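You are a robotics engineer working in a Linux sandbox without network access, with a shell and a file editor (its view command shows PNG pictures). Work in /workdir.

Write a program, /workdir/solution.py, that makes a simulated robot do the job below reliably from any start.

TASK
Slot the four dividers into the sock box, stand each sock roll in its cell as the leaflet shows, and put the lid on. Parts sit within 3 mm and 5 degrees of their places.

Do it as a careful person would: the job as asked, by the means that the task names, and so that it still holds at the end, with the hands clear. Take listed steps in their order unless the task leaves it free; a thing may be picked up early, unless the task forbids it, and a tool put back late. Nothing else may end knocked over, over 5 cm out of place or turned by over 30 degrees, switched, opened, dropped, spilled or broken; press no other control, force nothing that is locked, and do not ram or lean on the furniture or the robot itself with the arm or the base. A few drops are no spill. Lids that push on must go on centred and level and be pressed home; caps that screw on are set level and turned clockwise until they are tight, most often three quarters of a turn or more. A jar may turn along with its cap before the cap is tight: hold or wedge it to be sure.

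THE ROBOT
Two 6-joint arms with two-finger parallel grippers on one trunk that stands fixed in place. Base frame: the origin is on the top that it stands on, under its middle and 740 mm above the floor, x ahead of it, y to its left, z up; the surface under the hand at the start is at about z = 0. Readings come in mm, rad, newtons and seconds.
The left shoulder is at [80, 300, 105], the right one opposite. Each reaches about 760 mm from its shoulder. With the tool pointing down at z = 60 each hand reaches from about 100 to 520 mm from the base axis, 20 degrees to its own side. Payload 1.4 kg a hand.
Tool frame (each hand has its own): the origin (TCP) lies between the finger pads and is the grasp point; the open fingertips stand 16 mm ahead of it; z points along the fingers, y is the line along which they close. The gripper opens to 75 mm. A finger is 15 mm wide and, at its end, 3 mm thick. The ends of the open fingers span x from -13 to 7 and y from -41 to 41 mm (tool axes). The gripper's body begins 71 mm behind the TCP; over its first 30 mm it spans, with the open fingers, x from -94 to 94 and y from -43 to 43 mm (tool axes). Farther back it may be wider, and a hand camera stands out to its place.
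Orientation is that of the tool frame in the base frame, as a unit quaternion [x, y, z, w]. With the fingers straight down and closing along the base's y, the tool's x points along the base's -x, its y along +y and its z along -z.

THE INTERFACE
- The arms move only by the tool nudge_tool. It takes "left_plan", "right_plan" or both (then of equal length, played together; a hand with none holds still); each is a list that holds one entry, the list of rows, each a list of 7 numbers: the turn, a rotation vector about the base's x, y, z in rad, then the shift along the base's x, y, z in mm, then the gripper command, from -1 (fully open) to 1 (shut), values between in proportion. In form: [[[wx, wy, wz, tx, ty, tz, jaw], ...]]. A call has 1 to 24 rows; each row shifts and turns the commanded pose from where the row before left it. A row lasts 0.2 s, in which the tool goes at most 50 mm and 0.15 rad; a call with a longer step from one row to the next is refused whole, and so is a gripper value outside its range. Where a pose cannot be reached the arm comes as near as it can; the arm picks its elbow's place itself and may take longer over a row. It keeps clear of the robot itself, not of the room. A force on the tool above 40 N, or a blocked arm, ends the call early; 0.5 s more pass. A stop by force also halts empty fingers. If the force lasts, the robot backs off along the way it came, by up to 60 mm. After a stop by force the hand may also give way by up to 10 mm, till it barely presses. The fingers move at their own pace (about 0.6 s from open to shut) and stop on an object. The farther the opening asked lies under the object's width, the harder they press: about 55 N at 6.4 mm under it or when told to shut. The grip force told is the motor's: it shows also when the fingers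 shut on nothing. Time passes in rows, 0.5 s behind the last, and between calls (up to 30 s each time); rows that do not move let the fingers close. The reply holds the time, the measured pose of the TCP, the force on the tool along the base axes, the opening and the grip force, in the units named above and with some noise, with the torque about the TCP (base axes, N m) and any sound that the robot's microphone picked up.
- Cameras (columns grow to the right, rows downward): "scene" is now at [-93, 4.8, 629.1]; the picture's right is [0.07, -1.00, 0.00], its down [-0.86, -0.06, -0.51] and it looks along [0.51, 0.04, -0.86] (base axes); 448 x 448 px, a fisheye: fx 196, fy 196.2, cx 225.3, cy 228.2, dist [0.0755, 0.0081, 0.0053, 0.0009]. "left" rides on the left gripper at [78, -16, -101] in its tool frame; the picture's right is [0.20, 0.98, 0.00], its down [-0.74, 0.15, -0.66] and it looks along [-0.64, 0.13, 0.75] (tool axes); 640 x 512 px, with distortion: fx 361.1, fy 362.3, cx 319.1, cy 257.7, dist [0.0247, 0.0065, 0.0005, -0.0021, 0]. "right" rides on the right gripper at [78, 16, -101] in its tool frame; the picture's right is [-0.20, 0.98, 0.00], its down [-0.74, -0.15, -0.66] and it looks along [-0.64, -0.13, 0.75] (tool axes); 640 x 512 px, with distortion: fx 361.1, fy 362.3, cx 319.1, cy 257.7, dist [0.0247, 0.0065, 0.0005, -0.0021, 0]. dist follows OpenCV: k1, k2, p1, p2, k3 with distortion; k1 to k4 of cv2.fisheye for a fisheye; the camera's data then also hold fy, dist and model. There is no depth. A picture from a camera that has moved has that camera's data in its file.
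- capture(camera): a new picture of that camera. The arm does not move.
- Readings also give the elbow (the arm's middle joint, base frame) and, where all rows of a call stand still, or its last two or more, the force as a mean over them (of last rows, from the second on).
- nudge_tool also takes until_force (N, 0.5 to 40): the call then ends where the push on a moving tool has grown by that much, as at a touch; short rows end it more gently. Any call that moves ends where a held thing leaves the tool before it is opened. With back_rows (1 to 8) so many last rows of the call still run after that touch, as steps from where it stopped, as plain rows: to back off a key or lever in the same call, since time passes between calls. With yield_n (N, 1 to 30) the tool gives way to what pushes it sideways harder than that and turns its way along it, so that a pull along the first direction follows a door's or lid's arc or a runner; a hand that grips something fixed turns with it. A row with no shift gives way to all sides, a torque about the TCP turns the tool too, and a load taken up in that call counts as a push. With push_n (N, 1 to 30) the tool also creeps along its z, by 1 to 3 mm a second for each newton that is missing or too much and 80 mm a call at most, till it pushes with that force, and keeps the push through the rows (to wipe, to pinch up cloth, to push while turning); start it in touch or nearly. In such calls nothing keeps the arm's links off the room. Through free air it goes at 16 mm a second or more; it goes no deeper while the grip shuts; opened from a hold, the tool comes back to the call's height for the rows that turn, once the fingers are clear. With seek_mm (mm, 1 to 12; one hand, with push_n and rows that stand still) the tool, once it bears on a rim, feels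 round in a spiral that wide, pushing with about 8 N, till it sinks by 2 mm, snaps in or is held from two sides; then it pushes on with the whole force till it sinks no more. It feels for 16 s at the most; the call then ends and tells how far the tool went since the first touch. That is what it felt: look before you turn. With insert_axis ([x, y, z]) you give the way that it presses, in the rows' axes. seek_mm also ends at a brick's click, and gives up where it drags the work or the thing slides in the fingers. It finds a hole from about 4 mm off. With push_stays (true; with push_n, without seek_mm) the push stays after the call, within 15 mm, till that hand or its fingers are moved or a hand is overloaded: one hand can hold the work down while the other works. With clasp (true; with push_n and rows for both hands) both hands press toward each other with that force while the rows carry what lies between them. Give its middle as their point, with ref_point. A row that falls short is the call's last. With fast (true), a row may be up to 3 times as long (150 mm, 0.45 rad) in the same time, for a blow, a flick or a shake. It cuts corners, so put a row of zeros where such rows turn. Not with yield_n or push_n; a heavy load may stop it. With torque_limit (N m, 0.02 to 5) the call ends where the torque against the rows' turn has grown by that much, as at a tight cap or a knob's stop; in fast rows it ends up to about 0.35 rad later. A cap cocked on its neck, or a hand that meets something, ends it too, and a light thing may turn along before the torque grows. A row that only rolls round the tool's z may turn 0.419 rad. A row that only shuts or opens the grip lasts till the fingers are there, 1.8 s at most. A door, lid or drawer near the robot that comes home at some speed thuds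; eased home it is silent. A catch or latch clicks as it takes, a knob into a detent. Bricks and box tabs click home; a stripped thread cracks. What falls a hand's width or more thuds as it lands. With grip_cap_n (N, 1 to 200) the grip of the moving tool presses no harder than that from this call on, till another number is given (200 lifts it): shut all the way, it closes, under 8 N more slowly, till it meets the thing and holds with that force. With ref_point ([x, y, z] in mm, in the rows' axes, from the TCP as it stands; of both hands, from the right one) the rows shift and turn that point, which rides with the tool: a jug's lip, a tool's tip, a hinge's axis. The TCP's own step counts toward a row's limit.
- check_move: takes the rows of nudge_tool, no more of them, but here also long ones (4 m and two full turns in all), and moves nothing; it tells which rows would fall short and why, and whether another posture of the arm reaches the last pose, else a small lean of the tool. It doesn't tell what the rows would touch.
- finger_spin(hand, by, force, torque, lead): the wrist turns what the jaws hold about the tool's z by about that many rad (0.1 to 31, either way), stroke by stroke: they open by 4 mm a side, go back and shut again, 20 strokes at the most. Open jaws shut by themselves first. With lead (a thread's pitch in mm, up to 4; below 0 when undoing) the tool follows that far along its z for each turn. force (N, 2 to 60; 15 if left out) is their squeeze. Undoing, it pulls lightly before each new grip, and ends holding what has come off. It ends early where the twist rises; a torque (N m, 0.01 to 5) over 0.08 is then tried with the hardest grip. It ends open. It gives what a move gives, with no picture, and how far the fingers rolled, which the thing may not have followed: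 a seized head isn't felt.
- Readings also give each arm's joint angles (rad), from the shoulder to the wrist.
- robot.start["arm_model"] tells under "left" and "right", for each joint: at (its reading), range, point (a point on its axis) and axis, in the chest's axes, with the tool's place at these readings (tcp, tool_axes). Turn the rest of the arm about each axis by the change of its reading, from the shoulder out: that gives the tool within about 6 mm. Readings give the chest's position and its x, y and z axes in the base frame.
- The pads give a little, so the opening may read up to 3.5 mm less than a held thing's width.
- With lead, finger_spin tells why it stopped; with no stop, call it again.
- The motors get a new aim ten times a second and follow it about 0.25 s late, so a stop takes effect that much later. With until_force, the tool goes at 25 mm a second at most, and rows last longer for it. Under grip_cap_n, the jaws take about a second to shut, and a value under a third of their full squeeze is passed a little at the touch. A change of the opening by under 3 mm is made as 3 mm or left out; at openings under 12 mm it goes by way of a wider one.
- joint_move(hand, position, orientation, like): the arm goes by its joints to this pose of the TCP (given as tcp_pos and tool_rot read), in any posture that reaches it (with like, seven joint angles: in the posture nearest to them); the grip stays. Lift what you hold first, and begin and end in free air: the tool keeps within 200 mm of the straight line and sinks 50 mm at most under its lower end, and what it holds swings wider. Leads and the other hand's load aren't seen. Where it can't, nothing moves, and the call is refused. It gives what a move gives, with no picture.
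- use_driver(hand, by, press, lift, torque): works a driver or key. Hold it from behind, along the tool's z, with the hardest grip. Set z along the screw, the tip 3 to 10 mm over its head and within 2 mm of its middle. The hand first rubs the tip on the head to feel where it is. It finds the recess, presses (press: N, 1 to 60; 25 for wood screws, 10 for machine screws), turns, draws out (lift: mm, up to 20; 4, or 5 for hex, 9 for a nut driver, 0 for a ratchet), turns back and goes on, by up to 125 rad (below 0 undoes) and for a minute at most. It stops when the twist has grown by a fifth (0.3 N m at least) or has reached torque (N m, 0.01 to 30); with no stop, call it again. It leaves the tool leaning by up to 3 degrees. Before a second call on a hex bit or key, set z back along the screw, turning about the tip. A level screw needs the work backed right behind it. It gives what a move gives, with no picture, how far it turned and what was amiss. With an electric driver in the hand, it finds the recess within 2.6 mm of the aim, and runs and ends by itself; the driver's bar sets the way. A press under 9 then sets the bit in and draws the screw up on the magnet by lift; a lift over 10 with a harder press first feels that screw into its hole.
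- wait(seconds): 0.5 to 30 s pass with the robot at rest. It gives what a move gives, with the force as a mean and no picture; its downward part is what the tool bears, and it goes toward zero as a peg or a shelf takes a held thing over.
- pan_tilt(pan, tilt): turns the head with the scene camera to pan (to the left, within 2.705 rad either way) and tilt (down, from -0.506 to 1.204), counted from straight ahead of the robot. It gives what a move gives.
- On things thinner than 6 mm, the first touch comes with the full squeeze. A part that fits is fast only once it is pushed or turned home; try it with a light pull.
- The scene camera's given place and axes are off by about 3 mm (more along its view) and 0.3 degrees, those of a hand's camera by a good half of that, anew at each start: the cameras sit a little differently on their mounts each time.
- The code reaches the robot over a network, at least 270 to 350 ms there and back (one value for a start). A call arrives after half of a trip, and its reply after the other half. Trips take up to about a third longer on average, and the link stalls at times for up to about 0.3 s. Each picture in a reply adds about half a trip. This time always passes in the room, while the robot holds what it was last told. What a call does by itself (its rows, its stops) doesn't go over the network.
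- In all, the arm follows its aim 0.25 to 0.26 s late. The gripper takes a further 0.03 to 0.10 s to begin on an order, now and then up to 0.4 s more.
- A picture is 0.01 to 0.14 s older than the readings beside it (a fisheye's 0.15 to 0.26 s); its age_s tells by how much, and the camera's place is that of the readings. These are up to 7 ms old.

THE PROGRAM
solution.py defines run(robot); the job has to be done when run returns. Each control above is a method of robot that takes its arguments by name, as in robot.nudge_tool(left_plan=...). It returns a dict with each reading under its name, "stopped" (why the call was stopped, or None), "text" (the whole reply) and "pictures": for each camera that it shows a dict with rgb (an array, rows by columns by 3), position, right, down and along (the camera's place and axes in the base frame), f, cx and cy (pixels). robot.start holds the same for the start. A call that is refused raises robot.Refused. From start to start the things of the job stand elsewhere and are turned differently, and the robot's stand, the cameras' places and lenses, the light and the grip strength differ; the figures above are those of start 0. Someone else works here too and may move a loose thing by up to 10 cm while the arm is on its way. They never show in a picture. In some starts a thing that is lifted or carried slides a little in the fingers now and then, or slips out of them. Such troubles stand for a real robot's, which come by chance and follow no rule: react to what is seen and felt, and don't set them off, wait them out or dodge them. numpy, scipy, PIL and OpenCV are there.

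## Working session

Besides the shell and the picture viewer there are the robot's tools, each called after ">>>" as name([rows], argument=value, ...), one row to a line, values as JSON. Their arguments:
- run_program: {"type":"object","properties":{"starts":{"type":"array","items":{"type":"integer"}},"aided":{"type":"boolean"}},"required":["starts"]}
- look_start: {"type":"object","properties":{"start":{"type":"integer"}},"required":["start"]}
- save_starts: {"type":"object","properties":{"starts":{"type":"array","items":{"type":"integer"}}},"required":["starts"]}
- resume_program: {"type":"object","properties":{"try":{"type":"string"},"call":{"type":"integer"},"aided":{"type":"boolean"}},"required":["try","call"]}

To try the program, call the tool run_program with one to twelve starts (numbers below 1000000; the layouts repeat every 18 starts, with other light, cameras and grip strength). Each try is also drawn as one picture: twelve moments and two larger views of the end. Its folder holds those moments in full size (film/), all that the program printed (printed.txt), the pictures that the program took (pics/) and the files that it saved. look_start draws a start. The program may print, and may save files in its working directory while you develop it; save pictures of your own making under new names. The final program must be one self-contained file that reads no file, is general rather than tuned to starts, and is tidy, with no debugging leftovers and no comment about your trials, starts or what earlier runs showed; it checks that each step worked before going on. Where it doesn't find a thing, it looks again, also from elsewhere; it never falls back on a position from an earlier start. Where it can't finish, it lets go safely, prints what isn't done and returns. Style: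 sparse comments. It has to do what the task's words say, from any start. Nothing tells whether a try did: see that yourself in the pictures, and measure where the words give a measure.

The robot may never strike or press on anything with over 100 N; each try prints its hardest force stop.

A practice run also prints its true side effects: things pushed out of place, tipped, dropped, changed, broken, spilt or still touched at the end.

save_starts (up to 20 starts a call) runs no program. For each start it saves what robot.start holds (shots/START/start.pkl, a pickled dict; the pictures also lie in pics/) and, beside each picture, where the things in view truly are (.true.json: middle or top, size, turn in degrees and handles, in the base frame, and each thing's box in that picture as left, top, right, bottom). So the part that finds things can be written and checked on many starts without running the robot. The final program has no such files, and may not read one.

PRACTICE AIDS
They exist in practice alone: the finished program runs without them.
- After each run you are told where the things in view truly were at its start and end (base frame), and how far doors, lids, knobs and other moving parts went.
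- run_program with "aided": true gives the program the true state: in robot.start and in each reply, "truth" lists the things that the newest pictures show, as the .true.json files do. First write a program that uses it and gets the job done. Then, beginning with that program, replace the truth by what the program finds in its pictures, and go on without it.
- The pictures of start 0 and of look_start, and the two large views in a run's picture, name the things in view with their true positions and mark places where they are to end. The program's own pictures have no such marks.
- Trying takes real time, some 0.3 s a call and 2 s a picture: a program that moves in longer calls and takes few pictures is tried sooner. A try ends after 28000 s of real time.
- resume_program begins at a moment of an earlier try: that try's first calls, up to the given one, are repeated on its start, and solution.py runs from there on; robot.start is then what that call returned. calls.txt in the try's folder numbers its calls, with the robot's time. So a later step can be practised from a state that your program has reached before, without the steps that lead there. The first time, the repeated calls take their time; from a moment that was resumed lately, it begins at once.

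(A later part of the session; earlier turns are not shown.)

```bash
cd /workdir && sed -n 325,420p src/f_job.py; cat dev/r1.py dev/dbg.py dev/rec.py dev/fake.py dev/off.py dev/fakeall.sh dev/t2.py dev/t34.py dev/mont.py
```

```text
            except NoView:
                pass

    def carry(self, arm, end):
        """Lifts the held roll over everything and sets it down."""
        self.lift(arm, 92)
        self.travel(arm, arm.way_up(end @ inv(arm.hold), 96 - end[2, 3])[-1])
        self.check_grip(arm)
        self.look(arm)
        self.set_down(arm, end)

    def set_down(self, arm, end):
        T = end @ inv(arm.hold)
        way = arm.way_up(shifted(T, Z * 4), max(arm.pose()[2, 3] - T[2, 3] - 4, 0))
        arm.follow(way[-2::-1], 15)
        arm.settle(shifted(T, Z * 4), arm.hold[:3, 3], 0.5, 0.008)
        arm.glide(shifted(T, -Z * 0.5), 3, 0)
        self.release(arm, 57.0)
        self.lift(arm, 60)

    def relay(self, roll):
        """Moves a roll to a free spot that the left arm reaches well."""
        P = GROUND[::6, ::6][(self.top & ~self.unseen)[::6, ::6]]
        reach = np.linalg.norm(P - self.arms[0].kin.base, axis=1)
        room = np.min([solid.gap(P + Z * 30) for solid in self.solids(self.arms[0], roll) + [block(self.box, BOX, RIM)]], 0)
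        P = P[(reach > 250) & (reach < 440) & (room > ROLL_R + 45)]
        for arm in self.arms:
            for p in P[np.argsort(np.linalg.norm(P - (arm.kin.base + roll.T[:3, 3]) / 2, axis=1))[:12:4]]:
                if self.choose(arm, roll, turned(frame(p), 24), 15)[1] is not None:
                    self.calibrate(arm)
                    return self.carry(arm, self.take(arm, roll, turned(frame(p), 24), 15))
        raise Trouble(f'the {roll.name} roll is out of reach')

    def stand(self, name, cell):
        arm, seat = self.arms[0], self.box @ frame(cell)
        self.find_rolls()
        roll = next((roll for roll in self.loose(Roll) if roll.name == name), None)
        if roll is None:
            raise Trouble(f'the {name} roll was not found')
        if self.choose(arm, roll, turned(seat, 24), 90)[1] is None:
            self.relay(roll)
            roll.T = frame(level(roll.T[:3, 3], 0))
        end = self.take(arm, roll, turned(seat, 24), 90)
        G = inv(arm.hold)
        self.carry(arm, end)
        roll.placed = True
        for _ in range(4):
            found = spirals(self.view(arm, apply(self.box, cell * 0.7 + Z * GROOVE), dist=230, need_box=True), seat @ frame(Z * GROOVE), 25)
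            if not found:
                raise Trouble(f'the {name} roll does not stand in its cell')
            off = (found[0][0] - seat[:3, 3]) * [1, 1, 0]
            roll.T = shifted(end, off)
            log('     ROLL', name, 'off', off, 'tool', off @ arm.pose()[:3, :3], 'score %.2f' % found[0][1])
            if np.linalg.norm(off) < 1.4:
                return
            self.grasp(arm, roll, G, 58.0)
            arm.glide(shifted(arm.pose(), Z * 4), 4, 0)
            self.set_down(arm, end)

    # ---- lid

    def cover(self):
        arm, lid = self.arms[0], self.loose(Lid)[0]
        ends = turned(self.box @ frame(Z * (RIM - LID_PLUG)), 2)
        view = self.view(arm, apply(lid.T, Z * LID_TOP), dist=330, angle=25)
        fit = view.fit = Fit(view, lid_edges, lid.T, spread([0.4, 0.4, 2], [10, 10, 3]), 40)
        lid.T = levelled(fit.T, fit.T[2, 3])
        end = self.take(arm, lid, ends, 30)

        def tool(height):
            return shifted(end, Z * height) @ inv(arm.hold)

        self.lift(arm, 100)
        self.travel(arm, arm.solve([tool(35)])[0])
        self.in_hand(arm, self.look(arm), lid_edges, spread([2, 2, 2], 4))
        arm.glide(tool(30), 10)
        arm.settle(tool(30), arm.hold[:3, 3], 1.0, 0.006)
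        self.in_hand(arm, self.look(arm), lid_edges, spread([1, 1, 1], 2))
        arm.glide(tool(8), 8)
        arm.settle(tool(8), arm.hold[:3, 3], 0.4, 0.004)
        self.in_hand(arm, self.look(arm), lid_edges, spread([1, 1, 1], 2))
        arm.glide(tool(-2), 2, 0)
        self.in_hand(arm, self.look(arm), lid_edges, spread([1, 1, 1], 2))
        self.release(arm, lid.opening)
        lid.placed = True
        self.lift(arm, 45)
        P = apply(self.box, Z * RIM)
        for turn in (0, -50):
            self.view(arm, P, np.arctan2(*(P - arm.kin.base)[1::-1]) + turn * DEG)
        self.park(arm)

def run(robot):
    robot = Recorder(robot)
    if _os.path.exists('/workdir/dev/resume.txt'):
        job, S = _restore(open('/workdir/dev/resume.txt').read().strip(), robot); first = S['step']
        for a in job.arms: a.read(robot.start)
    else: job, first = Job(robot), -1
    try:
        if first < 0:
            job.survey(); job.calibrate(job.arms[0]); job.read_leaflet(); log(job.plan)
        steps = [(job.slot, s) for s in SLOTS] + [(job.stand, s) for s in zip(job.plan, CELLS)] + [(job.cover, ())]
        for k, (f, a) in enumerate(steps):
            if k >= first: checkpoint(job, k); f(*a)
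        checkpoint(job, 99)
    except Exception:
        log(_tb.format_exc()); print(_tb.format_exc()[-300:])
    _draw()


import sys as _sys, copy as _copy, traceback as _tb
np.set_printoptions(precision=1, suppress=True, linewidth=220)
_os.makedirs('dbg', exist_ok=True)
_LOG = open('log.txt', 'w')
def log(*a):
    print(*a, file=_LOG); _LOG.flush()
def _where():
    f, out = _sys._getframe(2), []
    while f is not None:
        if f.f_code.co_name in ('slot', 'stand', 'cover', 'take', 'calibrate', 'read_leaflet', 'find_dividers', 'find_rolls', 'carry', 'drag', 'check', 'mend', 'grasp', 'set_down', 'relay'): out.append('%s:%d' % (f.f_code.co_name, f.f_lineno))
        f = f.f_back
    return '/'.join(out[::-1])
def _dump(job, name, light=False, **extra):
    def plain(o, drop=()): return {k: v for k, v in o.__dict__.items() if k not in ('robot', 'edges', 'seen_in', 'kin', 'held', 'arms', 'things', 'busy') + drop}
    S = dict(job=plain(job, ('top', 'hints', 'unseen') if light else ()), things=[(type(t).__name__, plain(t)) for t in job.things],
             arms=[(plain(a, ('reply',) if light else ()), a.kin.__dict__, job.things.index(a.held) if a.held in job.things else None) for a in job.arms], **extra)
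    _pickle.dump(S, open(name, 'wb'))
def _restore(name, robot):
    S = _pickle.load(open(name, 'rb'))
    def make(c, d):
        o = c.__new__(c); o.__dict__.update(d); return o
    job = make(Job, S['job']); job.robot = robot; job.busy = None
    job.things = [make(globals()[c], d) for c, d in S['things']]
    for t in job.things:
        t.seen_in = None
        if isinstance(t, Divider): t.edges = Divider(t.name, t.T).edges
    job.arms = []
    for d, k, h in S['arms']:
        a = make(Arm, d); a.kin = make(Kinematics, k); a.robot = robot; a.held = None if h is None else job.things[h]; job.arms.append(a)
    return job, S
_views = []
def _draw():
    while _views:
        n, tag, v = _views.pop(0)
        im = (255 * (np.clip(v.rgb[..., ::-1], 0, 255) / 255) ** 0.8).astype(np.uint8).copy()
        for f, c in ((getattr(v, 'box', None), (0, 255, 0)), (getattr(v, 'fit', None), (255, 255, 0))):
            if f is not None and hasattr(f, 'uv'):
                for u, hh, vv in zip(f.uv, f.hit, f.free):
                    if vv: cv2.circle(im, tuple(int(x) for x in u.round()), 1, c if hh else (0, 0, 255), -1)
        f = getattr(v, 'fit', None)
        if f is not None: log('     fit %d: hits %d share %.2f strain %.1f d' % (n, f.hits, f.share, f.strain), getattr(f, 'd', np.zeros(6)) / ([DEG] * 3 + [1] * 3), 'sd', np.sqrt(np.diag(f.C)) / ([DEG] * 3 + [1] * 3))
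        cv2.putText(im, '%d %s' % (n, tag), (5, 500), 0, 0.6, (255, 255, 255), 2)
        cv2.imwrite('dbg/%03d.jpg' % n, im)
_look = Job.look
def _dbg_look(self, arm, *a, **k):
    _draw()
    n, tag = self.robot._n + 1, _where()
    _dump(self, 'dbg/%03d.pkl' % n, True, tag=tag, hand=arm.name)
    before = arm.pose()
    _fix = arm.fix
    got = []
    def fix(view, *a): got.append(view); return _fix(view, *a)
    arm.fix = fix
    try: return _look(self, arm, *a, **k)
    finally:
        del arm.fix
        if got:
            v = got[0]; f = getattr(v, 'box', None); _views.append((n, tag, v))
            if f is not None: log('%3d %-5s %-34s box %s hits %3d share %.2f strain %4.1f' % (n, arm.name, tag, 'ok' if f.good else '--', f.hits, f.share, f.strain), 'moved', (arm.pose() - before)[:3, 3], rotvec(arm.pose()[:3, :3] @ before[:3, :3].T) / DEG, 'tcp', arm.pose()[:3, 3], 'w %.1f' % arm.width, 'F', arm.force, 'rolls', len(self.loose(Roll)))
Job.look = _dbg_look
_settle = Arm.settle
def _dbg_settle(self, goal, *a, **k):
    n = self.robot._n; e0 = untwist(inv(self.pose()) @ goal)
    _settle(self, goal, *a, **k)
    e = untwist(inv(self.pose()) @ goal)
    log('     settle %s calls %d from' % (_where(), self.robot._n - n), e0 / ([DEG] * 3 + [1] * 3), 'to', e / ([DEG] * 3 + [1] * 3), 'F', self.force)
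Arm.settle = _dbg_settle
_glide = Arm.glide
def _dbg_glide(self, goal, *a, **k):
    _glide(self, goal, *a, **k)
    log('     glide %d %s left' % (self.robot._n, _where()), untwist(inv(self.pose()) @ goal) / ([DEG] * 3 + [1] * 3), 'F', self.force)
Arm.glide = _dbg_glide
_choose = Job.choose
def _dbg_choose(self, arm, thing, *a, **k):
    t0 = _time.process_time(); r = _choose(self, arm, thing, *a, **k)
    if r[1] is None: log('     choose', arm.name, thing.name, thing.T[:3, 3], 'none')
    else:
        def yl(T): return '(yaw %.0f lean %.0f)' % (np.arctan2(-T[0, 1], T[1, 1]) / DEG, np.arccos(np.clip(-T[2, 2], -1, 1)) / DEG)
        log('     choose', arm.name, thing.name, thing.T[:3, 3], 'cost %.0f' % r[0], r[1][:3, 3], yl(thing.T @ r[1]), yl(r[2] @ r[1]), 't %.1f' % (_time.process_time() - t0))
    return r
Job.choose = _dbg_choose
def checkpoint(job, step):
    _draw(); _dump(job, 'cp_%03d.pkl' % job.robot._n, step=step); log('CHECKPOINT call', job.robot._n, 'step', step, 'cpu %.0f' % _time.process_time())
import pickle as _pickle, os as _os, time as _time


class Recorder:
    def __init__(self, robot):
        self._robot, self._n = robot, 0
        self.start = robot.start
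        self._f = open('rec.pkl', 'wb')
        self._put('start', {}, robot.start)

    def _put(self, name, kw, r):
        r = dict(r)
        r['pictures'] = {c: {k: v for k, v in p.items() if k != 'rgb'} for c, p in (r.get('pictures') or {}).items()}
        _pickle.dump((self._n, name, kw, r), self._f)
        self._f.flush()

    def note(self, what, **kw):
        _pickle.dump((self._n, 'note', dict(what=what, **kw), {}), self._f)
        self._f.flush()

    def __getattr__(self, name):
        f = getattr(self._robot, name)
        if not callable(f) or isinstance(f, type):
            return f

        def call(**kw):
            self._n += 1
            r = f(**kw)
            self._put(name, kw, r)
            return r
        return call
"""Offline stand-in: exact kinematics with a bias, ray-cast pictures, no physics.  usage: fake.py start [...]"""
import sys, os, glob, pickle, time
sys.path.insert(0, '/workdir/dev')
from load import records, pic, shots
K = int(sys.argv[1]); d = glob.glob('/workdir/runs/01[34]_start%d' % (18 + K % 18))[0]
os.makedirs('/tmp/fake%d' % K, exist_ok=True); os.chdir('/tmp/fake%d' % K); os.system('rm -rf dbg cp_*')
exec(compile(open('/workdir/solution.py').read(), '/workdir/solution.py', 'exec'))
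OAK, WAL = np.array([2.0, 1.35, 0.6]), np.array([1.15, 0.68, 0.38])
def tone_rgb(t, k=1.0):
    c = np.exp([t[1] * k, 0, t[2] * k]); return c / np.cbrt(c.prod()) * np.exp(t[0])
class Fake:
    class Refused(Exception): pass
    def __init__(s):
        R = records(d); s.start = dict(R[0][3]); s.start['pictures'] = {c: pic(p) for c, p in s.start['pictures'].items()}
        s.scene = pic(shots(d)[1][3]); th = [r for r in R if r[1] == 'note'][-1][2]['things']
        s.A = {h: Arm(s, h, np.array([0, 0, 105.])) for h in ('left', 'right')}; rng = np.random.default_rng(K)
        s.cmd = {h: a.told.copy() for h, a in s.A.items()}; s.w = dict(left=75., right=75.); s.held = {}; s.t = 0; s.rays = {}
        for a in s.A.values(): a.bias = rng.normal(size=24) * Arm.ERRORS * np.r_[np.full(12, 0.8), np.zeros(12)]
        s.th = {}
        for i, t in enumerate(th):
            n = t['name']; T = upright([*t['centre'][:2], t['foot_top_z'][0]], t['yaw'] * DEG)
            if 'roll' in n: s.th[n.split()[0]] = ['roll', T]
            elif 'divider' in n: s.th[n.split()[0] + str(i)] = [n.split()[0], T]
            elif 'lid' in n: s.th['lid'] = ['lid', T @ upright([0, 0, 0], np.pi / 2)]
            elif 'box' in n: s.box = T @ upright([0, 0, 0], np.pi / 2)
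            else: s.sheet = T @ upright([0, 0, 0], np.pi / 2) @ frame([-94, 0, 0], rot(Y * SHEET_LEAN))
    def reply(s):
        r = dict(stopped=None, text='', t=s.t, pictures={})
        for h, a in s.A.items():
            T = a.kin.pose(a.q)
            r.update({h + '_tcp_pos': T[:3, 3].tolist(), h + '_tool_rot': Rot.from_matrix(T[:3, :3]).as_quat().tolist(), h + '_width': s.w[h], h + '_wrist_force': [0, 0, 0],
                      h + '_joint angles': np.insert(a.q, 2, 0).tolist(), h + '_grip_force': 0, h + '_wrist_torque': [0, 0, 0]})
        return r
    def pan_tilt(s, **k): return s.reply()
    def wait(s, **k): return s.reply()
    def joint_move(s, **k): return s.reply()
    def nudge_tool(s, left_plan=None, right_plan=None, **k):
        h = 'left' if left_plan else 'right'; a = s.A[h]; rows = np.array((left_plan or right_plan)[0]); P = []
        assert len(rows) <= 24 and np.linalg.norm(rows[:, 3:6], axis=1).max() <= 50 and np.linalg.norm(rows[:, :3], axis=1).max() <= 0.15 and np.abs(rows[:, 6]).max() <= 1, rows
        for r in rows: s.cmd[h] = frame(s.cmd[h][:3, 3] + r[3:6], rot(r[:3]) @ s.cmd[h][:3, :3]); P.append(s.cmd[h])
        Q = a.kin.solve(P); s.t += 0.2 * len(rows) + 0.8
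        if a.kin.margin(Q).min() < -0.03: print('   FAKE out of reach', h, a.kin.margin(Q).min()); return dict(s.reply(), text='out of reach')
        for q in Q:
            e = q - a.q; fr = np.array([2, 3, 3, 5, 6, 12]) / 1000; a.q = a.q + np.sign(e) * np.maximum(np.abs(e) - fr, 0)
        T = a.pose(); want = 37.5 * (1 - rows[-1, 6])
        if h in s.held:
            n, H, w = s.held[h]; s.th[n][1] = T @ H
            if want > w + 2:
                del s.held[h]; U = s.th[n][1]; B = inv(s.box) @ U; inside = (np.abs(B[:2, 3]) < BOX).all()
                z = (75 if n == 'lid' else FLOOR) if inside else 0
                print('   FAKE release', n, 'in box' if inside else 'on table', (B if inside else U)[:3, 3].round(1), 'yaw %.1f tilt %.1f' % (yaw_of(B) / DEG, np.arccos(min(1, U[2, 2])) / DEG))
                s.th[n][1] = levelled(U, z)
        elif want < s.w[h]:
            for n, (kind, U) in s.th.items():
                p = apply(inv(U) @ T, [-2, 0, 5]); w = dict(roll=47.1, lid=26.9).get(kind, 3.0)
                ok = abs(p[0]) < LENGTH[kind] / 2 and abs(p[1]) < s.w[h] / 2 and p[2] < TALL if kind in LENGTH else np.hypot(*p[:2]) < 14 and p[2] < (64 if kind == 'roll' else 40)
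                if ok and want < w:
                    H = inv(T) @ U
                    if kind in LENGTH:
                        y = H[:3, 1]; v = np.cross(y, Y * np.sign(y[1])); H = frame(R=rot(v)) @ H; H[1, 3] = 0
                    else: H[1, 3] -= apply(H, Z * p[2])[1]
                    s.held[h] = (n, H, w); s.th[n][1] = T @ H; print('   FAKE grasp', h, n, p.round(1))
        s.w[h] = max(want, s.held[h][2]) if h in s.held else want
        return s.reply()
    def capture(s, camera):
        if camera == 'scene': return dict(pictures=dict(scene=s.scene))
        a, p = s.A[camera], s.start['pictures'][camera]; C = a.pose() @ a.mount; v = View(p)
        if camera not in s.rays:
            uv = grid(np.arange(512), np.arange(640))[:, ::-1]
            xy = cv2.undistortPoints(uv[:, None], np.array([[v.f[0], 0, v.c[0]], [0, v.f[1], v.c[1]], [0, 0, 1]]), v.k[:5])[:, 0]
            s.rays[camera] = np.c_[xy, np.ones(len(xy))].reshape(512, 640, 3).astype(np.float32)
        D = s.rays[camera]; dz = D @ C[2, :3]; depth = np.where(dz < -1e-3, -C[2, 3] / np.minimum(dz, -1e-3), 1e4); im = np.ones((512, 640, 3), np.float32)
        def draw(T, half, col, cyl=False, tex=None):
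            half = np.array(half, float); M = inv(T) @ C; Pc = apply(inv(M), grid(*[np.linspace(-1, 1, 5)] * 3) * half)
            if Pc[:, 2].max() < 5: return
            uv = v.pixels(Pc); lo = np.clip(uv.min(0) - 25, 0, [640, 512]).astype(int); hi = np.clip(uv.max(0) + 25, 0, [640, 512]).astype(int)
            if (hi <= lo).any(): return
            roi = np.s_[lo[1]:hi[1], lo[0]:hi[0]]; dd = D[roi] @ M[:3, :3].T.astype(np.float32) + 1e-9; o = M[:3, 3].astype(np.float32)
            t1, t2 = (-half.astype(np.float32) - o) / dd, (half.astype(np.float32) - o) / dd; tn, tf = np.minimum(t1, t2), np.maximum(t1, t2)
            if cyl:
                A = dd[..., 0] ** 2 + dd[..., 1] ** 2; B = dd[..., 0] * o[0] + dd[..., 1] * o[1]; q = B * B - A * (o[0] ** 2 + o[1] ** 2 - half[0] ** 2); r = np.sqrt(np.maximum(q, 0))
                tn[..., 0] = tn[..., 1] = (-B - r) / A; tf[..., 0] = tf[..., 1] = np.where(q > 0, (-B + r) / A, -1)
            t = np.maximum(np.maximum(tn[..., 0], tn[..., 1]), tn[..., 2]); hit = (t < np.minimum(np.minimum(tf[..., 0], tf[..., 1]), tf[..., 2])) & (t > 1) & (t < depth[roi])
            top = tn[..., 2][hit] == t[hit]; c = np.where(top, 1.0, 0.62)[:, None] * col
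            if tex: c = tex(o + dd[hit] * t[hit][:, None], top, c)
            im[roi][hit] = c; depth[roi][hit] = t[hit]
        for b in border(s.box, WALL, RIM): draw(b.T, b.half, OAK)
        draw(s.box, [*BOX - 1, FLOOR], OAK * 0.85)
        def panel(P, top, c):
            c[:] = 1.9; P = P + [0, 0, SHEET[1] / 2] - PANEL
            for k, n in enumerate(SOCKS): c[np.hypot(P[:, 1] - 29.3 * (1 - k % 3), P[:, 2] - 24.5 * (1 - k // 3)) < 8] = tone_rgb(np.array(SOCKS[n]) * 0.65 + [0, 0.05, -0.08])
            return c
        draw(s.sheet @ frame([1, 0, SHEET[1] / 2]), [1, *SHEET / 2], OAK, tex=panel)
        def spiral(P, top, c):
            r = np.hypot(P[:, 0], P[:, 1]); return c * (1 + 0.15 * top * np.cos(r * 2 * np.pi / SPIRAL - np.arctan2(P[:, 1], P[:, 0])))[:, None]
        for n, (kind, U) in s.th.items():
            if kind == 'roll': draw(U @ frame(Z * 31), [24, 24, 31], tone_rgb(SOCKS[n]), True, spiral)
            elif kind == 'lid':
                for b in border(U, LID_BAR, LID_TOP): draw(b.T, b.half, OAK)
                draw(U @ frame(Z * 29), [14, 14, 6], OAK, True)
            else:
                for c in (0, 1.5, 3): draw(U @ frame(Z * 24), [LENGTH[kind] / 2 - c, THICK[kind] / 2, 21 + c], OAK * 1.05 if kind == 'long' else WAL)
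        rgb = np.uint8(np.clip(im * 105, 0, 255)); T = a.kin.pose(a.q) @ a.mount
        return dict(pictures={camera: dict(p, rgb=rgb, position=T[:3, 3], right=T[:3, 0], down=T[:3, 1], along=T[:3, 2])})
F = Fake(); run(F); print('done', K, 'time %.0f' % F.t, 'cpu %.0f' % time.process_time())
"""Offline access to the looks of a run."""
exec(open('/workdir/dev/env.py').read())
import os
_src=open('/workdir/dev/dbg.py').read(); _pickle=pickle
exec(_src[_src.index('def _restore'):_src.index('_views = []')])
class Rb:
    def __init__(s,p): s.p=p
    def capture(s,camera): return dict(pictures={camera:pic(s.p)})
def looks(d,match=''):
    R={n:r for n,name,kw,r in records(d) if name=='capture'}
    cp=sorted(glob.glob(d+'/cp_*.pkl'))
    full=pickle.load(open(cp[0],'rb'))['job'] if cp else {}
    for f in sorted(glob.glob(d+'/dbg/*.pkl')):
        n=int(os.path.basename(f)[:-4]); S=pickle.load(open(f,'rb'))
        if match in S['tag'] and n in R:
            p=R[n]['pictures'][S['hand']]
            job,S=_restore(f,Rb(p))
            for k in ('top','hints','unseen'):
                if k in full: setattr(job,k,full[k].copy())
            job.truth=R[n].get('truth'); job.file=p['file']
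            yield n,S['tag'],job,[a for a in job.arms if a.name==S['hand']][0]
def marks(v,fits,box=None,k=3,gamma=0.8):
    im=(255*(np.clip(v.rgb[...,::-1],0,255)/255)**gamma).astype(np.uint8).copy()
    x0,y0,x1,y1=box or (0,0,640,512); im=cv2.resize(im[y0:y1,x0:x1],None,fx=k,fy=k,interpolation=cv2.INTER_CUBIC)
    for f in fits:
        if hasattr(f,'uv'):
            for u,hh,vv in zip(f.uv,f.hit,f.free):
                cv2.circle(im,tuple(int(x) for x in ((u-[x0,y0]+.5)*k-.5).round()),1,((255,255,0) if hh else (0,0,255)) if vv else (255,0,0),-1)
    return im
#!/bin/bash
export OMP_NUM_THREADS=1 OPENBLAS_NUM_THREADS=1; cd /workdir
printf '%s\n' "$@" | xargs -P2 -I{} sh -c 'python3 dev/fake.py {} > /tmp/f{}.txt 2>&1'
for k in "$@"; do echo "$k: $(grep -c 'release.*in box' /tmp/f$k.txt) in box, $(grep -c 'on table' /tmp/f$k.txt) on table; $(grep -v FAKE /tmp/f$k.txt | grep . | tail -2 | tr '\n' ' ' | cut -c1-160) $(grep -A30 Traceback /tmp/fake$k/log.txt | grep -o ', in [a-z_]*' | cut -c6- | grep -v dbg | tr '\n' '/')"; done
exec(open('/workdir/dev/env.py').read())
DS=sorted(glob.glob('runs/01[34]_*'))
def scene(d,k=1):
    tag,note,last,p=shots(d)[k]
    v=View(pic(p))
    t,ok=v.sample(v.rgb,grid(np.arange(60,260,8),np.arange(-200,150,8),[0])); v.balance(np.median(t,0)); v.last=last
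    return v
def truth(d): return [r for r in records(d) if r[1]=='note'][-1][2]['things']
def tp(things,n):
    t=[t for t in things if t['name']==n][0]; return upright([*t['centre'][:2],0],t['yaw']*DEG+np.pi/2)
def dif(A,B): return 'none' if A is None else '%s %5.1f'%((A-B)[:3,3].round(1),wrap(yaw_of(A)-yaw_of(B),np.pi)/DEG)
if __name__=='__main__':
  for d in DS:
    th=truth(d); v=scene(d,int(sys.argv[1])); t0=time.time()
    B=find_box(v); Ld=find_lid(v); S=find_sheet(v,B)
    print(d[-2:],'box',dif(B,tp(th,'sock box')),'lid',dif(Ld,tp(th,'sock box lid')),'sheet',dif(S,tp(th,'leaflet')@frame([-94,0,0])),'%.1f'%(np.arctan2(-S[2,0],S[2,2])/DEG),'t %.1f'%(time.time()-t0))
exec(open('/workdir/dev/env.py').read())
d=sys.argv[1]; lo,hi=int(sys.argv[2]),int(sys.argv[3]); key=sys.argv[4]
for n,name,kw,r in records(d):
    if lo<=n<=hi and 'truth' in r:
        print(n,name[:5],'tcp',np.round(r.get('left_tcp_pos',[0]),0),'w',r.get('left_width'),'F',r.get('left_wrist_force'),[(t['centre'],t['yaw'],t['tilt'],t['foot_top_z']) for t in r['truth'] if key in t['name']])
import cv2,glob,numpy as np,sys
def mont(files,out,cols=2,scale=1.0):
    ims=[cv2.imread(x) if isinstance(x,str) else x for x in files]
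    H=max(i.shape[0] for i in ims); W=max(i.shape[1] for i in ims)
    o=[]
    for f,i in zip(files,ims):
        c=np.zeros((H,W,3),np.uint8); c[:i.shape[0],:i.shape[1]]=i
        c=cv2.resize(c,None,fx=scale,fy=scale,interpolation=cv2.INTER_AREA if scale<1 else cv2.INTER_CUBIC)
        if isinstance(f,str): cv2.putText(c,f.split('/')[-1][:-4],(3,c.shape[0]-5),0,0.45,(0,255,255),1)
        o.append(c)
    while len(o)%cols: o.append(np.zeros_like(o[0]))
    cv2.imwrite(out,np.vstack([np.hstack(o[i:i+cols]) for i in range(0,len(o),cols)]))
if __name__=='__main__':
    mont(sys.argv[4:],sys.argv[1],int(sys.argv[2]),float(sys.argv[3]))
```

```bash
cd /workdir && ls runs runs/020_start27 | head -60; cat runs/020_start27/log.txt | cut -c1-220 | head -150
```

```text
runs:
002_start1
003_start1
004_start1
005_start2
006_start10
006_start3
007_start1
008_start1
009_start1
010_start1
011_start1
012_start0
012_start16
013_start18
013_start19
013_start20
013_start21
013_start22
013_start23
013_start24
013_start25
013_start26
014_start27
014_start28
014_start29
014_start30
014_start31
014_start32
014_start33
014_start34
014_start35
015_start18
015_start19
016_start18
016_start19
017_start25
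017_start27
017_start29
018_start25
019_start25
020_start25
020_start27
020_start29

runs/020_start27:
calls.txt
cp_015.pkl
cp_066.pkl
cp_112.pkl
cp_156.pkl
cp_196.pkl
cp_297.pkl
cp_375.pkl
cp_418.pkl
cp_467.pkl
cp_494.pkl
cp_520.pkl
cp_622.pkl
cp_667.pkl
  9 left  calibrate:1061                     box ok hits 204 share 0.93 strain 12.6 moved [15.6  8.5 -5.4] [2.9 2.7 4.2] tcp [257.2 294.9 201.3] w 75.1 F [2.9 0.8 3.1] rolls 2
 11 left  calibrate:1061                     box ok hits 231 share 0.94 strain 12.3 moved [-2.1  6.5  2.7] [ 1.1 -0.2 -0. ] tcp [289.3 230.2 189. ] w 75.1 F [-2.6  3.7 -2.9] rolls 3
 13 left  calibrate:1061                     box ok hits 186 share 0.87 strain  4.2 moved [ 0.1 -1.4  1.2] [-0.1  0.2 -0.1] tcp [315.7 314.8 177.1] w 75.1 F [2.9 0.2 3.2] rolls 3
 15 left  read_leaflet:1066                  box -- hits   0 share 0.00 strain  0.0 moved [ 0.6  0.1 -0.9] [0.  0.  0.1] tcp [494.5 -14.8 180.1] w 75.1 F [ 6.5 -6.   3.5] rolls 3
['black', 'grey', 'white', 'blue', 'green', 'teal', 'red', 'yellow', 'pink']
CHECKPOINT call 15 step 0 cpu 4
 18 left  slot:1174/find_dividers:1167       box -- hits  15 share 0.88 strain  1.4 moved [ 0.  0. -0.] [-0.  0.  0.] tcp [197.1 445.2 191.8] w 75.1 F [1.8 1.7 1.9] rolls 3
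 20 left  slot:1174/find_dividers:1167       box -- hits   0 share 0.00 strain  0.0 moved [ 0.  0. -0.] [-0.  0.  0.] tcp [268.4 496.6 192. ] w 75.1 F [2.2 4.5 3.3] rolls 3
 22 left  slot:1174/find_dividers:1167       box -- hits   0 share 0.00 strain  0.0 moved [ 0.  0. -0.] [-0.  0.  0.] tcp [327.2 475.2 191.8] w 75.1 F [-4.3 -3.2 -5. ] rolls 3
     choose left long [162.6 603.9   0. ] cost 28 [-71.   0.  39.] (yaw 97 lean 0) (yaw -90 lean 0) t 0.1
     choose left long [301.  604.8   4. ] cost 24 [-71.   0.  39.] (yaw 90 lean 0) (yaw -90 lean 0) t 0.1
     choose left long [301.  604.8   4. ] cost 24 [-71.   0.  39.] (yaw 90 lean 0) (yaw -90 lean 0) t 0.1
 24 left  slot:1179/take:1119                box -- hits   0 share 0.00 strain  0.0 moved [-0.  0. -0.] [-0.  0.  0.] tcp [300.3 508.8 104.4] w 75.1 F [-0.3 -0.9  2.4] rolls 3
     glide 27 slot:1179/take:1122/grasp:1128 left [ 0.3 -0.2  0.3 -0.  -0.7 -0.3] F [-2.8 -5.  -2. ]
     settle slot:1179/take:1122/grasp:1129 calls 0 from [ 0.3 -0.2  0.3 -0.  -0.7 -0.3] to [ 0.3 -0.2  0.3 -0.  -0.7 -0.3] F [-2.8 -5.  -2. ]
     settle slot:1179/take:1122/grasp:1131 calls 2 from [-0.2  0.1 -0.1 -0.6  0.3 -0.7] to [ 0.1 -0.1 -0.  -0.1 -0.4 -0.1] F [-4.  -4.3  0.1]
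     glide 33 slot:1185 left [-0.   0.1  0.   0.2 -0.3 -1. ] F [ 0.4  0.9 -3.7]
     fit 24: hits 185 share 0.92 strain 4.0 d [-0.3 -0.2  0.2 -6.7  1.7  4.6] sd [0.2 0.2 0.  0.3 0.2 0.6]
 36 left  slot:1189                          box ok hits 120 share 0.85 strain  5.2 moved [ 1.5 -0.4  1.1] [-0.2 -0.3  0.3] tcp [333.  421.1 135.5] w 3.1 F [5.2 1.9 0.4] rolls 3
     fit 36: hits 55 share 0.96 strain 0.6 d [ 0.  -0.6  0.  -0.6 -0.9 -1. ] sd [0.1 0.3 0.2 0.3 0.3 1.9]
 38 left  slot:1192                          box ok hits 137 share 0.91 strain  1.2 moved [-0.1  0.5  0.8] [ 0.1 -0.  -0.1] tcp [356.4 352.8 137.2] w 3.1 F [-5.4  0.1 -3.4] rolls 3
     glide 39 slot:1193 left [ 0.3  0.   0.2 -0.3 -0.7 -0.3] F [3.9 0.2 1.4]
     glide 40 slot:1193 left [ 0.   0.  -0.   0.4  0.1  0.6] F [0.  0.2 1.6]
     glide 41 slot:1194 left [-0.1 -0.   0.  -0.6  0.5 -0.6] F [-0.1 -0.3  0.2]
     glide 42 slot:1195 left [ 0.4  0.3  0.1 -0.4 -2.5 -0.1] F [-2.8 -0.3 -1.5]
     glide 43 slot:1197 left [-0.1  0.1 -0.1  0.2 -0.3  0.1] F [3.5 0.3 2.1]
 44 left  slot:1198                          box ok hits  93 share 0.77 strain  1.6 moved [-0.3 -0.8  0.3] [-0.1  0.  -0.1] tcp [373.6 353.7 108.3] w 3.1 F [3.5 0.3 2.1] rolls 3
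     glide 45 slot:1199 left [ 0.1 -0.   0.3 -0.7 -0.4  0.9] F [1.2 0.3 2.5]
     glide 46 slot:1199 left [-0.  -0.   0.2 -0.4  0.8  1. ] F [6.7 0.1 1.6]
     glide 47 slot:1199 left [ 0.1 -0.1 -0.1  0.5 -0.1 -0. ] F [-1.   0.2  1.9]
     glide 48 slot:1199 left [-0.1  0.1  0.1 -0.  -0.2  0.1] F [-2.6  0.2 -0.6]
     glide 49 slot:1200 left [-0.1 -0.1  0.  -1.5  0.1  0.2] F [3.7 0.3 1.8]
     glide 50 slot:1200 left [-0.   0.  -0.2  0.8  0.4 -1.2] F [6.  1.2 0.6]
     glide 51 slot:1200 left [-0.1  0.1  0.1  0.   0.6 -0.7] F [-2.5 -0.3 -1.2]
     glide 52 slot:1200 left [-0.  -0.   0.3 -1.2  0.2  0.2] F [2.1 0.  0.7]
     glide 53 slot:1200 left [ 0.  -0.1 -0.2 -0.   0.2 -0.6] F [0.5 0.7 1.6]
     glide 54 slot:1200 left [-0.2  0.1 -0.1  0.2  0.  -0.1] F [-0.1  0.7  1.6]
     glide 55 slot:1200 left [ 0.  -0.1  0.1 -1.   0.1  0.2] F [-0.3  1.1  2.8]
     glide 56 slot:1200 left [-0.1  0.   0.1  0.3  0.7 -0.2] F [-0.5  1.5  2.7]
     glide 57 slot:1200 left [-0.2  0.1  0.1 -0.1  0.4 -0.5] F [-1.4 -0.3  1.4]
     glide 58 slot:1200 left [ 0.  -0.1 -0.1  0.3 -0.1  0.3] F [-0.9  0.1  1.6]
     glide 59 slot:1200 left [-0.2  0.1 -0.1  0.4  0.2 -0.2] F [-0.2 -0.5  2.2]
     glide 60 slot:1200 left [-0.  -0.   0.2 -0.9  1.1 -0.5] F [ 1.5 -0.1  1.1]
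     glide 61 slot:1200 left [-0.2  0.1 -0.   0.3  1.   2.2] F [-3.6 -0.1  7.4]
 66 left  slot:1205                          box ok hits 175 share 0.92 strain  0.9 moved [ 0.7 -0.6 -0.4] [-0.1 -0.  -0.1] tcp [366.2 357.8 157.6] w 75.1 F [-3.8 -1.8 -2.7] rolls 3
CHECKPOINT call 66 step 1 cpu 8
     choose left long [162.6 603.9   0. ] cost 29 [-71.   0.  39.] (yaw 97 lean 0) (yaw 90 lean 0) t 0.1
     choose left long [162.6 603.9   0. ] cost 29 [-71.   0.  39.] (yaw 97 lean 0) (yaw 90 lean 0) t 0.1
 69 left  slot:1179/take:1119                box -- hits   0 share 0.00 strain  0.0 moved [-0.6  0.1 -0.5] [-0.1  0.2  0. ] tcp [173.7 508.6  98.6] w 75.1 F [1.6 4.  2.1] rolls 3
     glide 72 slot:1179/take:1122/grasp:1128 left [-0.1  0.  -0.1 -0.9 -0.3 -0.6] F [ 1.3 -1.2  3. ]
     settle slot:1179/take:1122/grasp:1129 calls 0 from [-0.1  0.  -0.1 -0.9 -0.3 -0.6] to [-0.1  0.  -0.1 -0.9 -0.3 -0.6] F [ 1.3 -1.2  3. ]
     settle slot:1179/take:1122/grasp:1131 calls 3 from [ 0.2  0.2 -0.2 -0.7 -0.3 -1.1] to [ 0.2  0.1 -0.3 -0.   0.1  0.3] F [-1.2 -4.2 -1.6]
     glide 79 slot:1185 left [ 0.1 -0.1  0.1  0.1 -0.4  0.5] F [ 0.5  0.  -3.4]
     fit 69: hits 190 share 0.95 strain 2.9 d [-0.4 -0.   0.  -5.9 -1.   3.3] sd [0.2 0.2 0.  0.3 0.2 0.6]
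 82 left  slot:1189                          box ok hits 119 share 0.93 strain  1.3 moved [0.2 1.1 0.1] [ 0.2 -0.  -0.1] tcp [227.4 140.7 134.5] w 3.1 F [ 4.4 -1.2  2.2] rolls 3
     fit 82: hits 56 share 0.98 strain 0.9 d [-0.1 -0.   0.1 -0.3  0.2 -2.2] sd [0.2 0.3 0.1 0.3 0.3 1.8]
 84 left  slot:1192                          box ok hits 135 share 0.84 strain  3.7 moved [ 0.3 -1.1  0.5] [-0.1 -0.1 -0.3] tcp [281.5 214.2 137.7] w 3.1 F [-0.3 -0.6  2.8] rolls 3
     glide 85 slot:1193 left [ 0.2  0.2 -0.2 -0.2 -0.1  0.1] F [ 2.8 -0.2  1.7]
     glide 86 slot:1193 left [-0.2  0.1  0.2  0.2 -0.2  0.1] F [ 3.8 -1.8  3. ]
     glide 87 slot:1194 left [ 0.2  0.1  0.2  0.5 -0.1 -1.2] F [-1.4 -0.6  0. ]
     glide 88 slot:1195 left [-0.2 -0.2  0.2 -0.4  1.8  0.5] F [1.3 0.3 0. ]
     glide 89 slot:1197 left [-0.1  0.   0.2  1.1 -0.1 -1.1] F [ 3.8 -2.7  1. ]
 90 left  slot:1198                          box ok hits  86 share 0.72 strain  0.8 moved [ 0.1 -0.3 -0. ] [-0.1  0.1  0.2] tcp [299.6 214.6 107.5] w 3.1 F [ 3.8 -2.7  1. ] rolls 3
     glide 91 slot:1199 left [-0.1  0.   0.  -0.6 -0.  -0.1] F [-0.2  0.2  2.3]
     glide 92 slot:1199 left [ 0.3 -0.   0.   0.1 -0.6 -1.5] F [-2.9 -0.2 -0.5]
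     glide 93 slot:1199 left [-0.2 -0.1  0.1  0.1 -0.3  0.2] F [ 1.4 -0.4 -0.3]
     glide 94 slot:1199 left [ 0.   0.1  0.1  0.6  0.9 -0.3] F [ 1.7 -0.9  1.8]
     glide 95 slot:1200 left [ 0.2  0.  -0.1 -0.5 -0.1  0.7] F [4.2 0.4 1.2]
     glide 96 slot:1200 left [0.1 0.  0.  0.4 0.5 1.6] F [1.2 0.8 1.3]
     glide 97 slot:1200 left [ 0.1 -0.1  0.2  0.5 -0.   0.8] F [ 0.  -0.3  2. ]
     glide 98 slot:1200 left [ 0.1  0.1  0.3  1.3 -0.1  0.1] F [-1.3 -0.7  2.2]
     glide 99 slot:1200 left [ 0.2 -0.1  0.2  0.2 -0.2  1.2] F [-1.5  0.9  0.5]
     glide 100 slot:1200 left [ 0.2  0.1 -0.   0.7 -0.1  0.3] F [ 1.7 -1.3  1. ]
     glide 101 slot:1200 left [ 0.3 -0.   0.1 -0.1 -0.5  0.3] F [ 0.9 -0.4  1.7]
     glide 102 slot:1200 left [ 0.3 -0.   0.4  1.3  0.   0.1] F [-0.6  0.2  1.6]
     glide 103 slot:1200 left [ 0.2  0.   0.3  1.3 -0.3  0.8] F [-1.  -0.1  1.8]
     glide 104 slot:1200 left [-0.  -0.   0.2  1.1 -0.5  0.9] F [0.8 0.5 2.3]
     glide 105 slot:1200 left [ 0.2 -0.   0.3  1.3 -0.4  0.1] F [-0.5  0.   2.6]
     glide 106 slot:1200 left [ 0.2 -0.   0.3  1.3 -0.3  0.3] F [-1.2  0.3  2.5]
     glide 107 slot:1200 left [ 0.3 -0.2  0.3  1.1 -1.   1.9] F [ 0.8  0.2 11.7]
112 left  slot:1205                          box ok hits 173 share 0.93 strain  1.1 moved [0.4 0.1 0.3] [-0.1 -0.1  0.1] tcp [309.4 220.  163.4] w 74.8 F [-4.1  0.9 -3.7] rolls 3
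CHECKPOINT call 112 step 2 cpu 9
     choose left short [198.  604.3   4. ] cost 27 [-74.8   0.   38.6] (yaw 90 lean 10) (yaw 0 lean 10) t 0.1
     choose left short [234. 602.   4.] cost 27 [-74.8   0.   38.6] (yaw 90 lean 10) (yaw 0 lean 10) t 0.1
     choose left short [198.  604.3   4. ] cost 27 [-74.8   0.   38.6] (yaw 90 lean 10) (yaw 0 lean 10) t 0.1
114 left  slot:1179/take:1119                box -- hits   0 share 0.00 strain  0.0 moved [-0.5 -0.2 -0.5] [-0.1  0.2 -0. ] tcp [198.  503.7 102.2] w 74.8 F [2.2 3.8 1.5] rolls 3
     choose left short [203.3 593.6  11.2] cost 27 [-74.8   0.   38.6] (yaw 90 lean 10) (yaw 0 lean 10) t 0.1
     fit 114: hits 150 share 0.87 strain 9.7 d [  0.2   0.2   0.4 -10.7  -5.3   7.2] sd [0.2 0.2 0.  0.6 0.2 0.7]
116 left  slot:1179/take:1119                box -- hits   0 share 0.00 strain  0.0 moved [-0. -0. -0.] [-0.  0. -0.] tcp [203.9 493.8 109.8] w 74.8 F [ 0.1  1.2 -3.4] rolls 4
     glide 119 slot:1179/take:1122/grasp:1128 left [-0.1 -0.   0.1 -0.3 -0.2  0.3] F [ 0.3 -1.2  1.1]
     settle slot:1179/take:1122/grasp:1129 calls 0 from [-0.1 -0.   0.1 -0.3 -0.2  0.3] to [-0.1 -0.   0.1 -0.3 -0.2  0.3] F [ 0.3 -1.2  1.1]
     settle slot:1179/take:1122/grasp:1131 calls 5 from [ 0.   0.1 -0.2  1.3 -1.8  0.2] to [-0.   0.2  0.2  0.4 -0.   0.1] F [-2.  -3.5 -2.2]
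     glide 128 slot:1185 left [-0.   0.   0.2 -0.5 -0.4 -0.4] F [ 0.   0.7 -3.8]
     fit 116: hits 148 share 0.86 strain 0.8 d [ 0.1  0.3 -0.1 -0.1 -0.9  0. ] sd [0.2 0.2 0.  0.6 0.2 0.6]
131 left  slot:1189                          box ok hits 140 share 0.97 strain  5.0 moved [-1.7  2.4 -0.4] [0.3 0.1 0.2] tcp [182.3 147.5 134.7] w 3.1 F [ 1.4 -1.   1.2] rolls 4
     fit 131: hits 29 share 0.97 strain 0.4 d [-0.1  0.2  0.  -0.3 -0.6  0.8] sd [0.2 0.5 0.2 0.7 0.4 2.3]
133 left  slot:1192                          box ok hits 204 share 0.85 strain  4.0 moved [-0.3 -1.7  0.5] [-0.3 -0.1 -0.4] tcp [263.3 260.1 134.6] w 3.1 F [-3.1 -0.1 -2.2] rolls 4
     glide 134 slot:1193 left [-0.2 -0.2 -0.1 -0.8 -0.2  0.2] F [ 0.7 -0.4  2.1]
     glide 135 slot:1193 left [ 0.   0.   0.3  0.1 -0.2  0.5] F [ 3.4 -0.6  2.9]
     glide 136 slot:1194 left [-0.   0.2  0.   0.5 -0.   1. ] F [-0.1  0.2  2.1]
     glide 137 slot:1195 left [-0.1 -0.2  0.1 -0.9 -0.8 -0.3] F [-2.8  1.9 -3.7]
     glide 138 slot:1197 left [ 0.2 -0.4  0.  -1.2 -0.2 -0.3] F [1.7 1.3 1.8]
139 left  slot:1198                          box ok hits 181 share 0.96 strain  0.9 moved [ 0.3  0.4 -0.3] [-0.   0.1  0.2] tcp [261.5 241.   80.2] w 3.1 F [1.7 1.3 1.8] rolls 4
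     glide 140 slot:1199 left [ 0.1 -0.4  0.2 -0.8 -1.2  0.9] F [ 2.1 -0.9  1.7]
     glide 141 slot:1199 left [ 0.  -0.3  0.1 -0.8 -0.7  1.2] F [2.8 0.  2.3]
     glide 142 slot:1199 left [ 0.  -0.3 -0.  -1.2 -0.1 -1. ] F [-1.4  1.6  0.6]
     glide 143 slot:1199 left [ 0.  -0.2  0.1 -0.7 -0.3  0.7] F [ 1.9 -0.2  1.7]
     glide 144 slot:1200 left [ 0.  -0.2  0.2 -1.1 -0.4  0. ] F [1.6 0.  7.4]
     glide 145 slot:1200 left [ 0.1 -0.3 -0.1 -0.9 -0.3 -1.1] F [-1.3 -0.6  3.2]
     glide 146 slot:1200 left [ 0.1 -0.2  0.2 -0.7 -0.7 -0.7] F [ 2.2 -1.4  1.5]
     glide 147 slot:1200 left [ 0.1 -0.1  0.2 -0.9 -0.4 -0.1] F [ 0.2 -1.1  2.2]
     glide 148 slot:1200 left [ 0.  -0.1 -0.1 -1.1 -0.1  0.1] F [-1.1  1.4  2.7]
     glide 149 slot:1200 left [ 0.  -0.1 -0.1 -0.9 -0.3  0.3] F [-0.7 -0.4  2.3]
     glide 150 slot:1200 left [ 0.1 -0.1  0.  -0.9 -0.4 -0.1] F [-2.9  2.1  6.8]
     glide 151 slot:1200 left [-0.2 -0.2  0.1 -0.7 -0.6  3.8] F [-1.3  0.5 22.3]
156 left  slot:1205                          box ok hits 193 share 0.85 strain  0.4 moved [0.1 0.1 0.2] [ 0.  -0.1 -0. ] tcp [263.5 231.  158.2] w 75.1 F [-3.4  1.7 -4.4] rolls 4
CHECKPOINT call 156 step 3 cpu 11
     choose left short [234. 602.   4.] cost 30 [-74.   0.  39.] (yaw 90 lean 0) (yaw 0 lean 0) t 0.1
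     choose left short [234. 602.   4.] cost 30 [-74.   0.  39.] (yaw 90 lean 0) (yaw 0 lean 0) t 0.1
158 left  slot:1179/take:1119                box -- hits   0 share 0.00 strain  0.0 moved [-0.3  0.4 -0.3] [0.1 0.1 0. ] tcp [236.  505.  102.5] w 75.1 F [-2.  -4.4 -2.3] rolls 3
     glide 161 slot:1179/take:1122/grasp:1128 left [-0.4  0.6  0.2  0.8  1.  -0.6] F [ 0.4 -0.6  2.5]
     settle slot:1179/take:1122/grasp:1129 calls 1 from [-0.4  0.6  0.2  0.8  1.  -0.6] to [-0.3  0.   0.2  0.2  0.4 -0.7] F [-2.1 -4.3 -1.3]
     settle slot:1179/take:1122/grasp:1131 calls 2 from [-0.2  0.2 -0.1  1.6  0.1 -0.9] to [ 0.1  0.1 -0.3  0.3 -0.1  0.5] F [-0.6 -0.7  0. ]
     glide 168 slot:1185 left [ 0.1 -0.1 -0.1 -0.7 -0.1 -0. ] F [ 0.9  0.8 -3.3]
     fit 158: hits 154 share 0.89 strain 7.3 d [ 0.   0.2  0.  -7.9 -5.8  5.9] sd [0.2 0.2 0.  0.5 0.2 0.7]
171 left  slot:1189                          box ok hits 105 share 0.97 strain  1.5 moved [-0.5  0.9  0.2] [0.1 0.  0.2] tcp [220.1 430.7 134.8] w 3.1 F [2.4 4.3 3.1] rolls 3
     fit 171: hits 31 share 0.94 strain 0.5 d [-0.1  0.4  0.  -0.9 -0.   1.1] sd [0.2 0.4 0.2 0.6 0.4 2.4]
173 left  slot:1192                          box ok hits 152 share 0.78 strain  1.9 moved [-0.1 -1.2 -0. ] [-0.3 -0.1  0. ] tcp [266.2 345.8 134.4] w 3.1 F [-1.6 -1.1  0. ] rolls 3
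     glide 174 slot:1193 left [ 0.2  0.1 -0.2  1.1 -0.5 -0.7] F [-0.9  1.5  1.6]
     glide 175 slot:1193 left [-0.1  0.   0.1  0.2  0.2 -0.8] F [4.2 1.4 2.5]
     glide 176 slot:1194 left [ 0.1  0.1  0.   0.4 -0.6  1.2] F [ 0.9 -0.5  1.8]
     glide 177 slot:1195 left [-0.1 -0.  -0.5  0.1  0.3 -0.1] F [-1.3  0.3 -0.7]
     glide 178 slot:1197 left [ 0.  -0.1  0.2 -0.4 -1.2 -0.7] F [-0.3 -0.8  1.9]
179 left  slot:1198                          box ok hits  97 share 0.83 strain  4.0 moved [ 0.3 -0.7  0.3] [ 0.  -0.  -0.4] tcp [263.6 329.   80.7] w 3.1 F [-0.3 -0.8  1.9] rolls 3
     glide 180 slot:1199 left [ 0.2 -0.  -0.2 -0.1  0.  -0.1] F [1.4 1.2 0.9]
     glide 181 slot:1199 left [-0.1 -0.2  0.2 -0.4  0.7 -0.5] F [4.9 1.8 0.6]
     glide 182 slot:1199 left [ 0.1 -0.1  0.3 -0.2 -0.4  0.2] F [ 1.  -1.4  2. ]
     glide 183 slot:1199 left [-0.1 -0.  -0.3 -0.   0.1  0.9] F [-0.2  0.7  2. ]
     glide 184 slot:1200 left [ 0.1  0.1 -0.1 -0.4 -0.5 -0.7] F [0.7 0.8 3.4]
     glide 185 slot:1200 left [-0.1 -0.2 -0.2 -0.1  0.2 -0.3] F [-0.1  0.4  3. ]
     glide 186 slot:1200 left [ 0.2  0.1 -0.1  0.1  0.1 -0.6] F [ 3.1  1.4 -0.5]
     glide 187 slot:1200 left [-0.2 -0.2  0.  -0.4 -0.2 -0.7] F [ 2.2 -1.3  0.1]
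     glide 188 slot:1200 left [ 0.  -0.1  0.1 -0.  -0.8 -0. ] F [0.2 0.1 2.4]
     glide 189 slot:1200 left [-0.1 -0.  -0.   0.   0.6  0.3] F [-0.5  0.7  2.8]
     glide 190 slot:1200 left [ 0.1  0.1 -0.  -0.4 -0.4 -0. ] F [0.9 1.  3.6]
     glide 191 slot:1200 left [-0.1  0.   0.  -0.2  0.4  3.6] F [-3.1  0.  17.4]
196 left  slot:1205                          box ok hits 177 share 0.91 strain  1.9 moved [ 0.   1.4 -0.2] [0.2 0.  0.3] tcp [262.3 321.7 158.5] w 74.5 F [ 0.3  0.9 -3.6] rolls 3
CHECKPOINT call 196 step 4 cpu 12
198 left  stand:1273/find_rolls:1237         box -- hits   0 share 0.00 strain  0.0 moved [-0.4 -0.4 -0.4] [ 0.   0.1 -0.1] tcp [436.6 -20.4 159.8] w 74.5 F [-8.5  8.1 -5.5] rolls 4
200 left  stand:1273/find_rolls:1237         box ok hits 138 share 1.00 strain  0.9 moved [-0.4  0.8 -0.2] [0.2 0.1 0. ] tcp [144.4 138.3 166.4] w 74.5 F [ 2.7 -2.2  2.6] rolls 8
```

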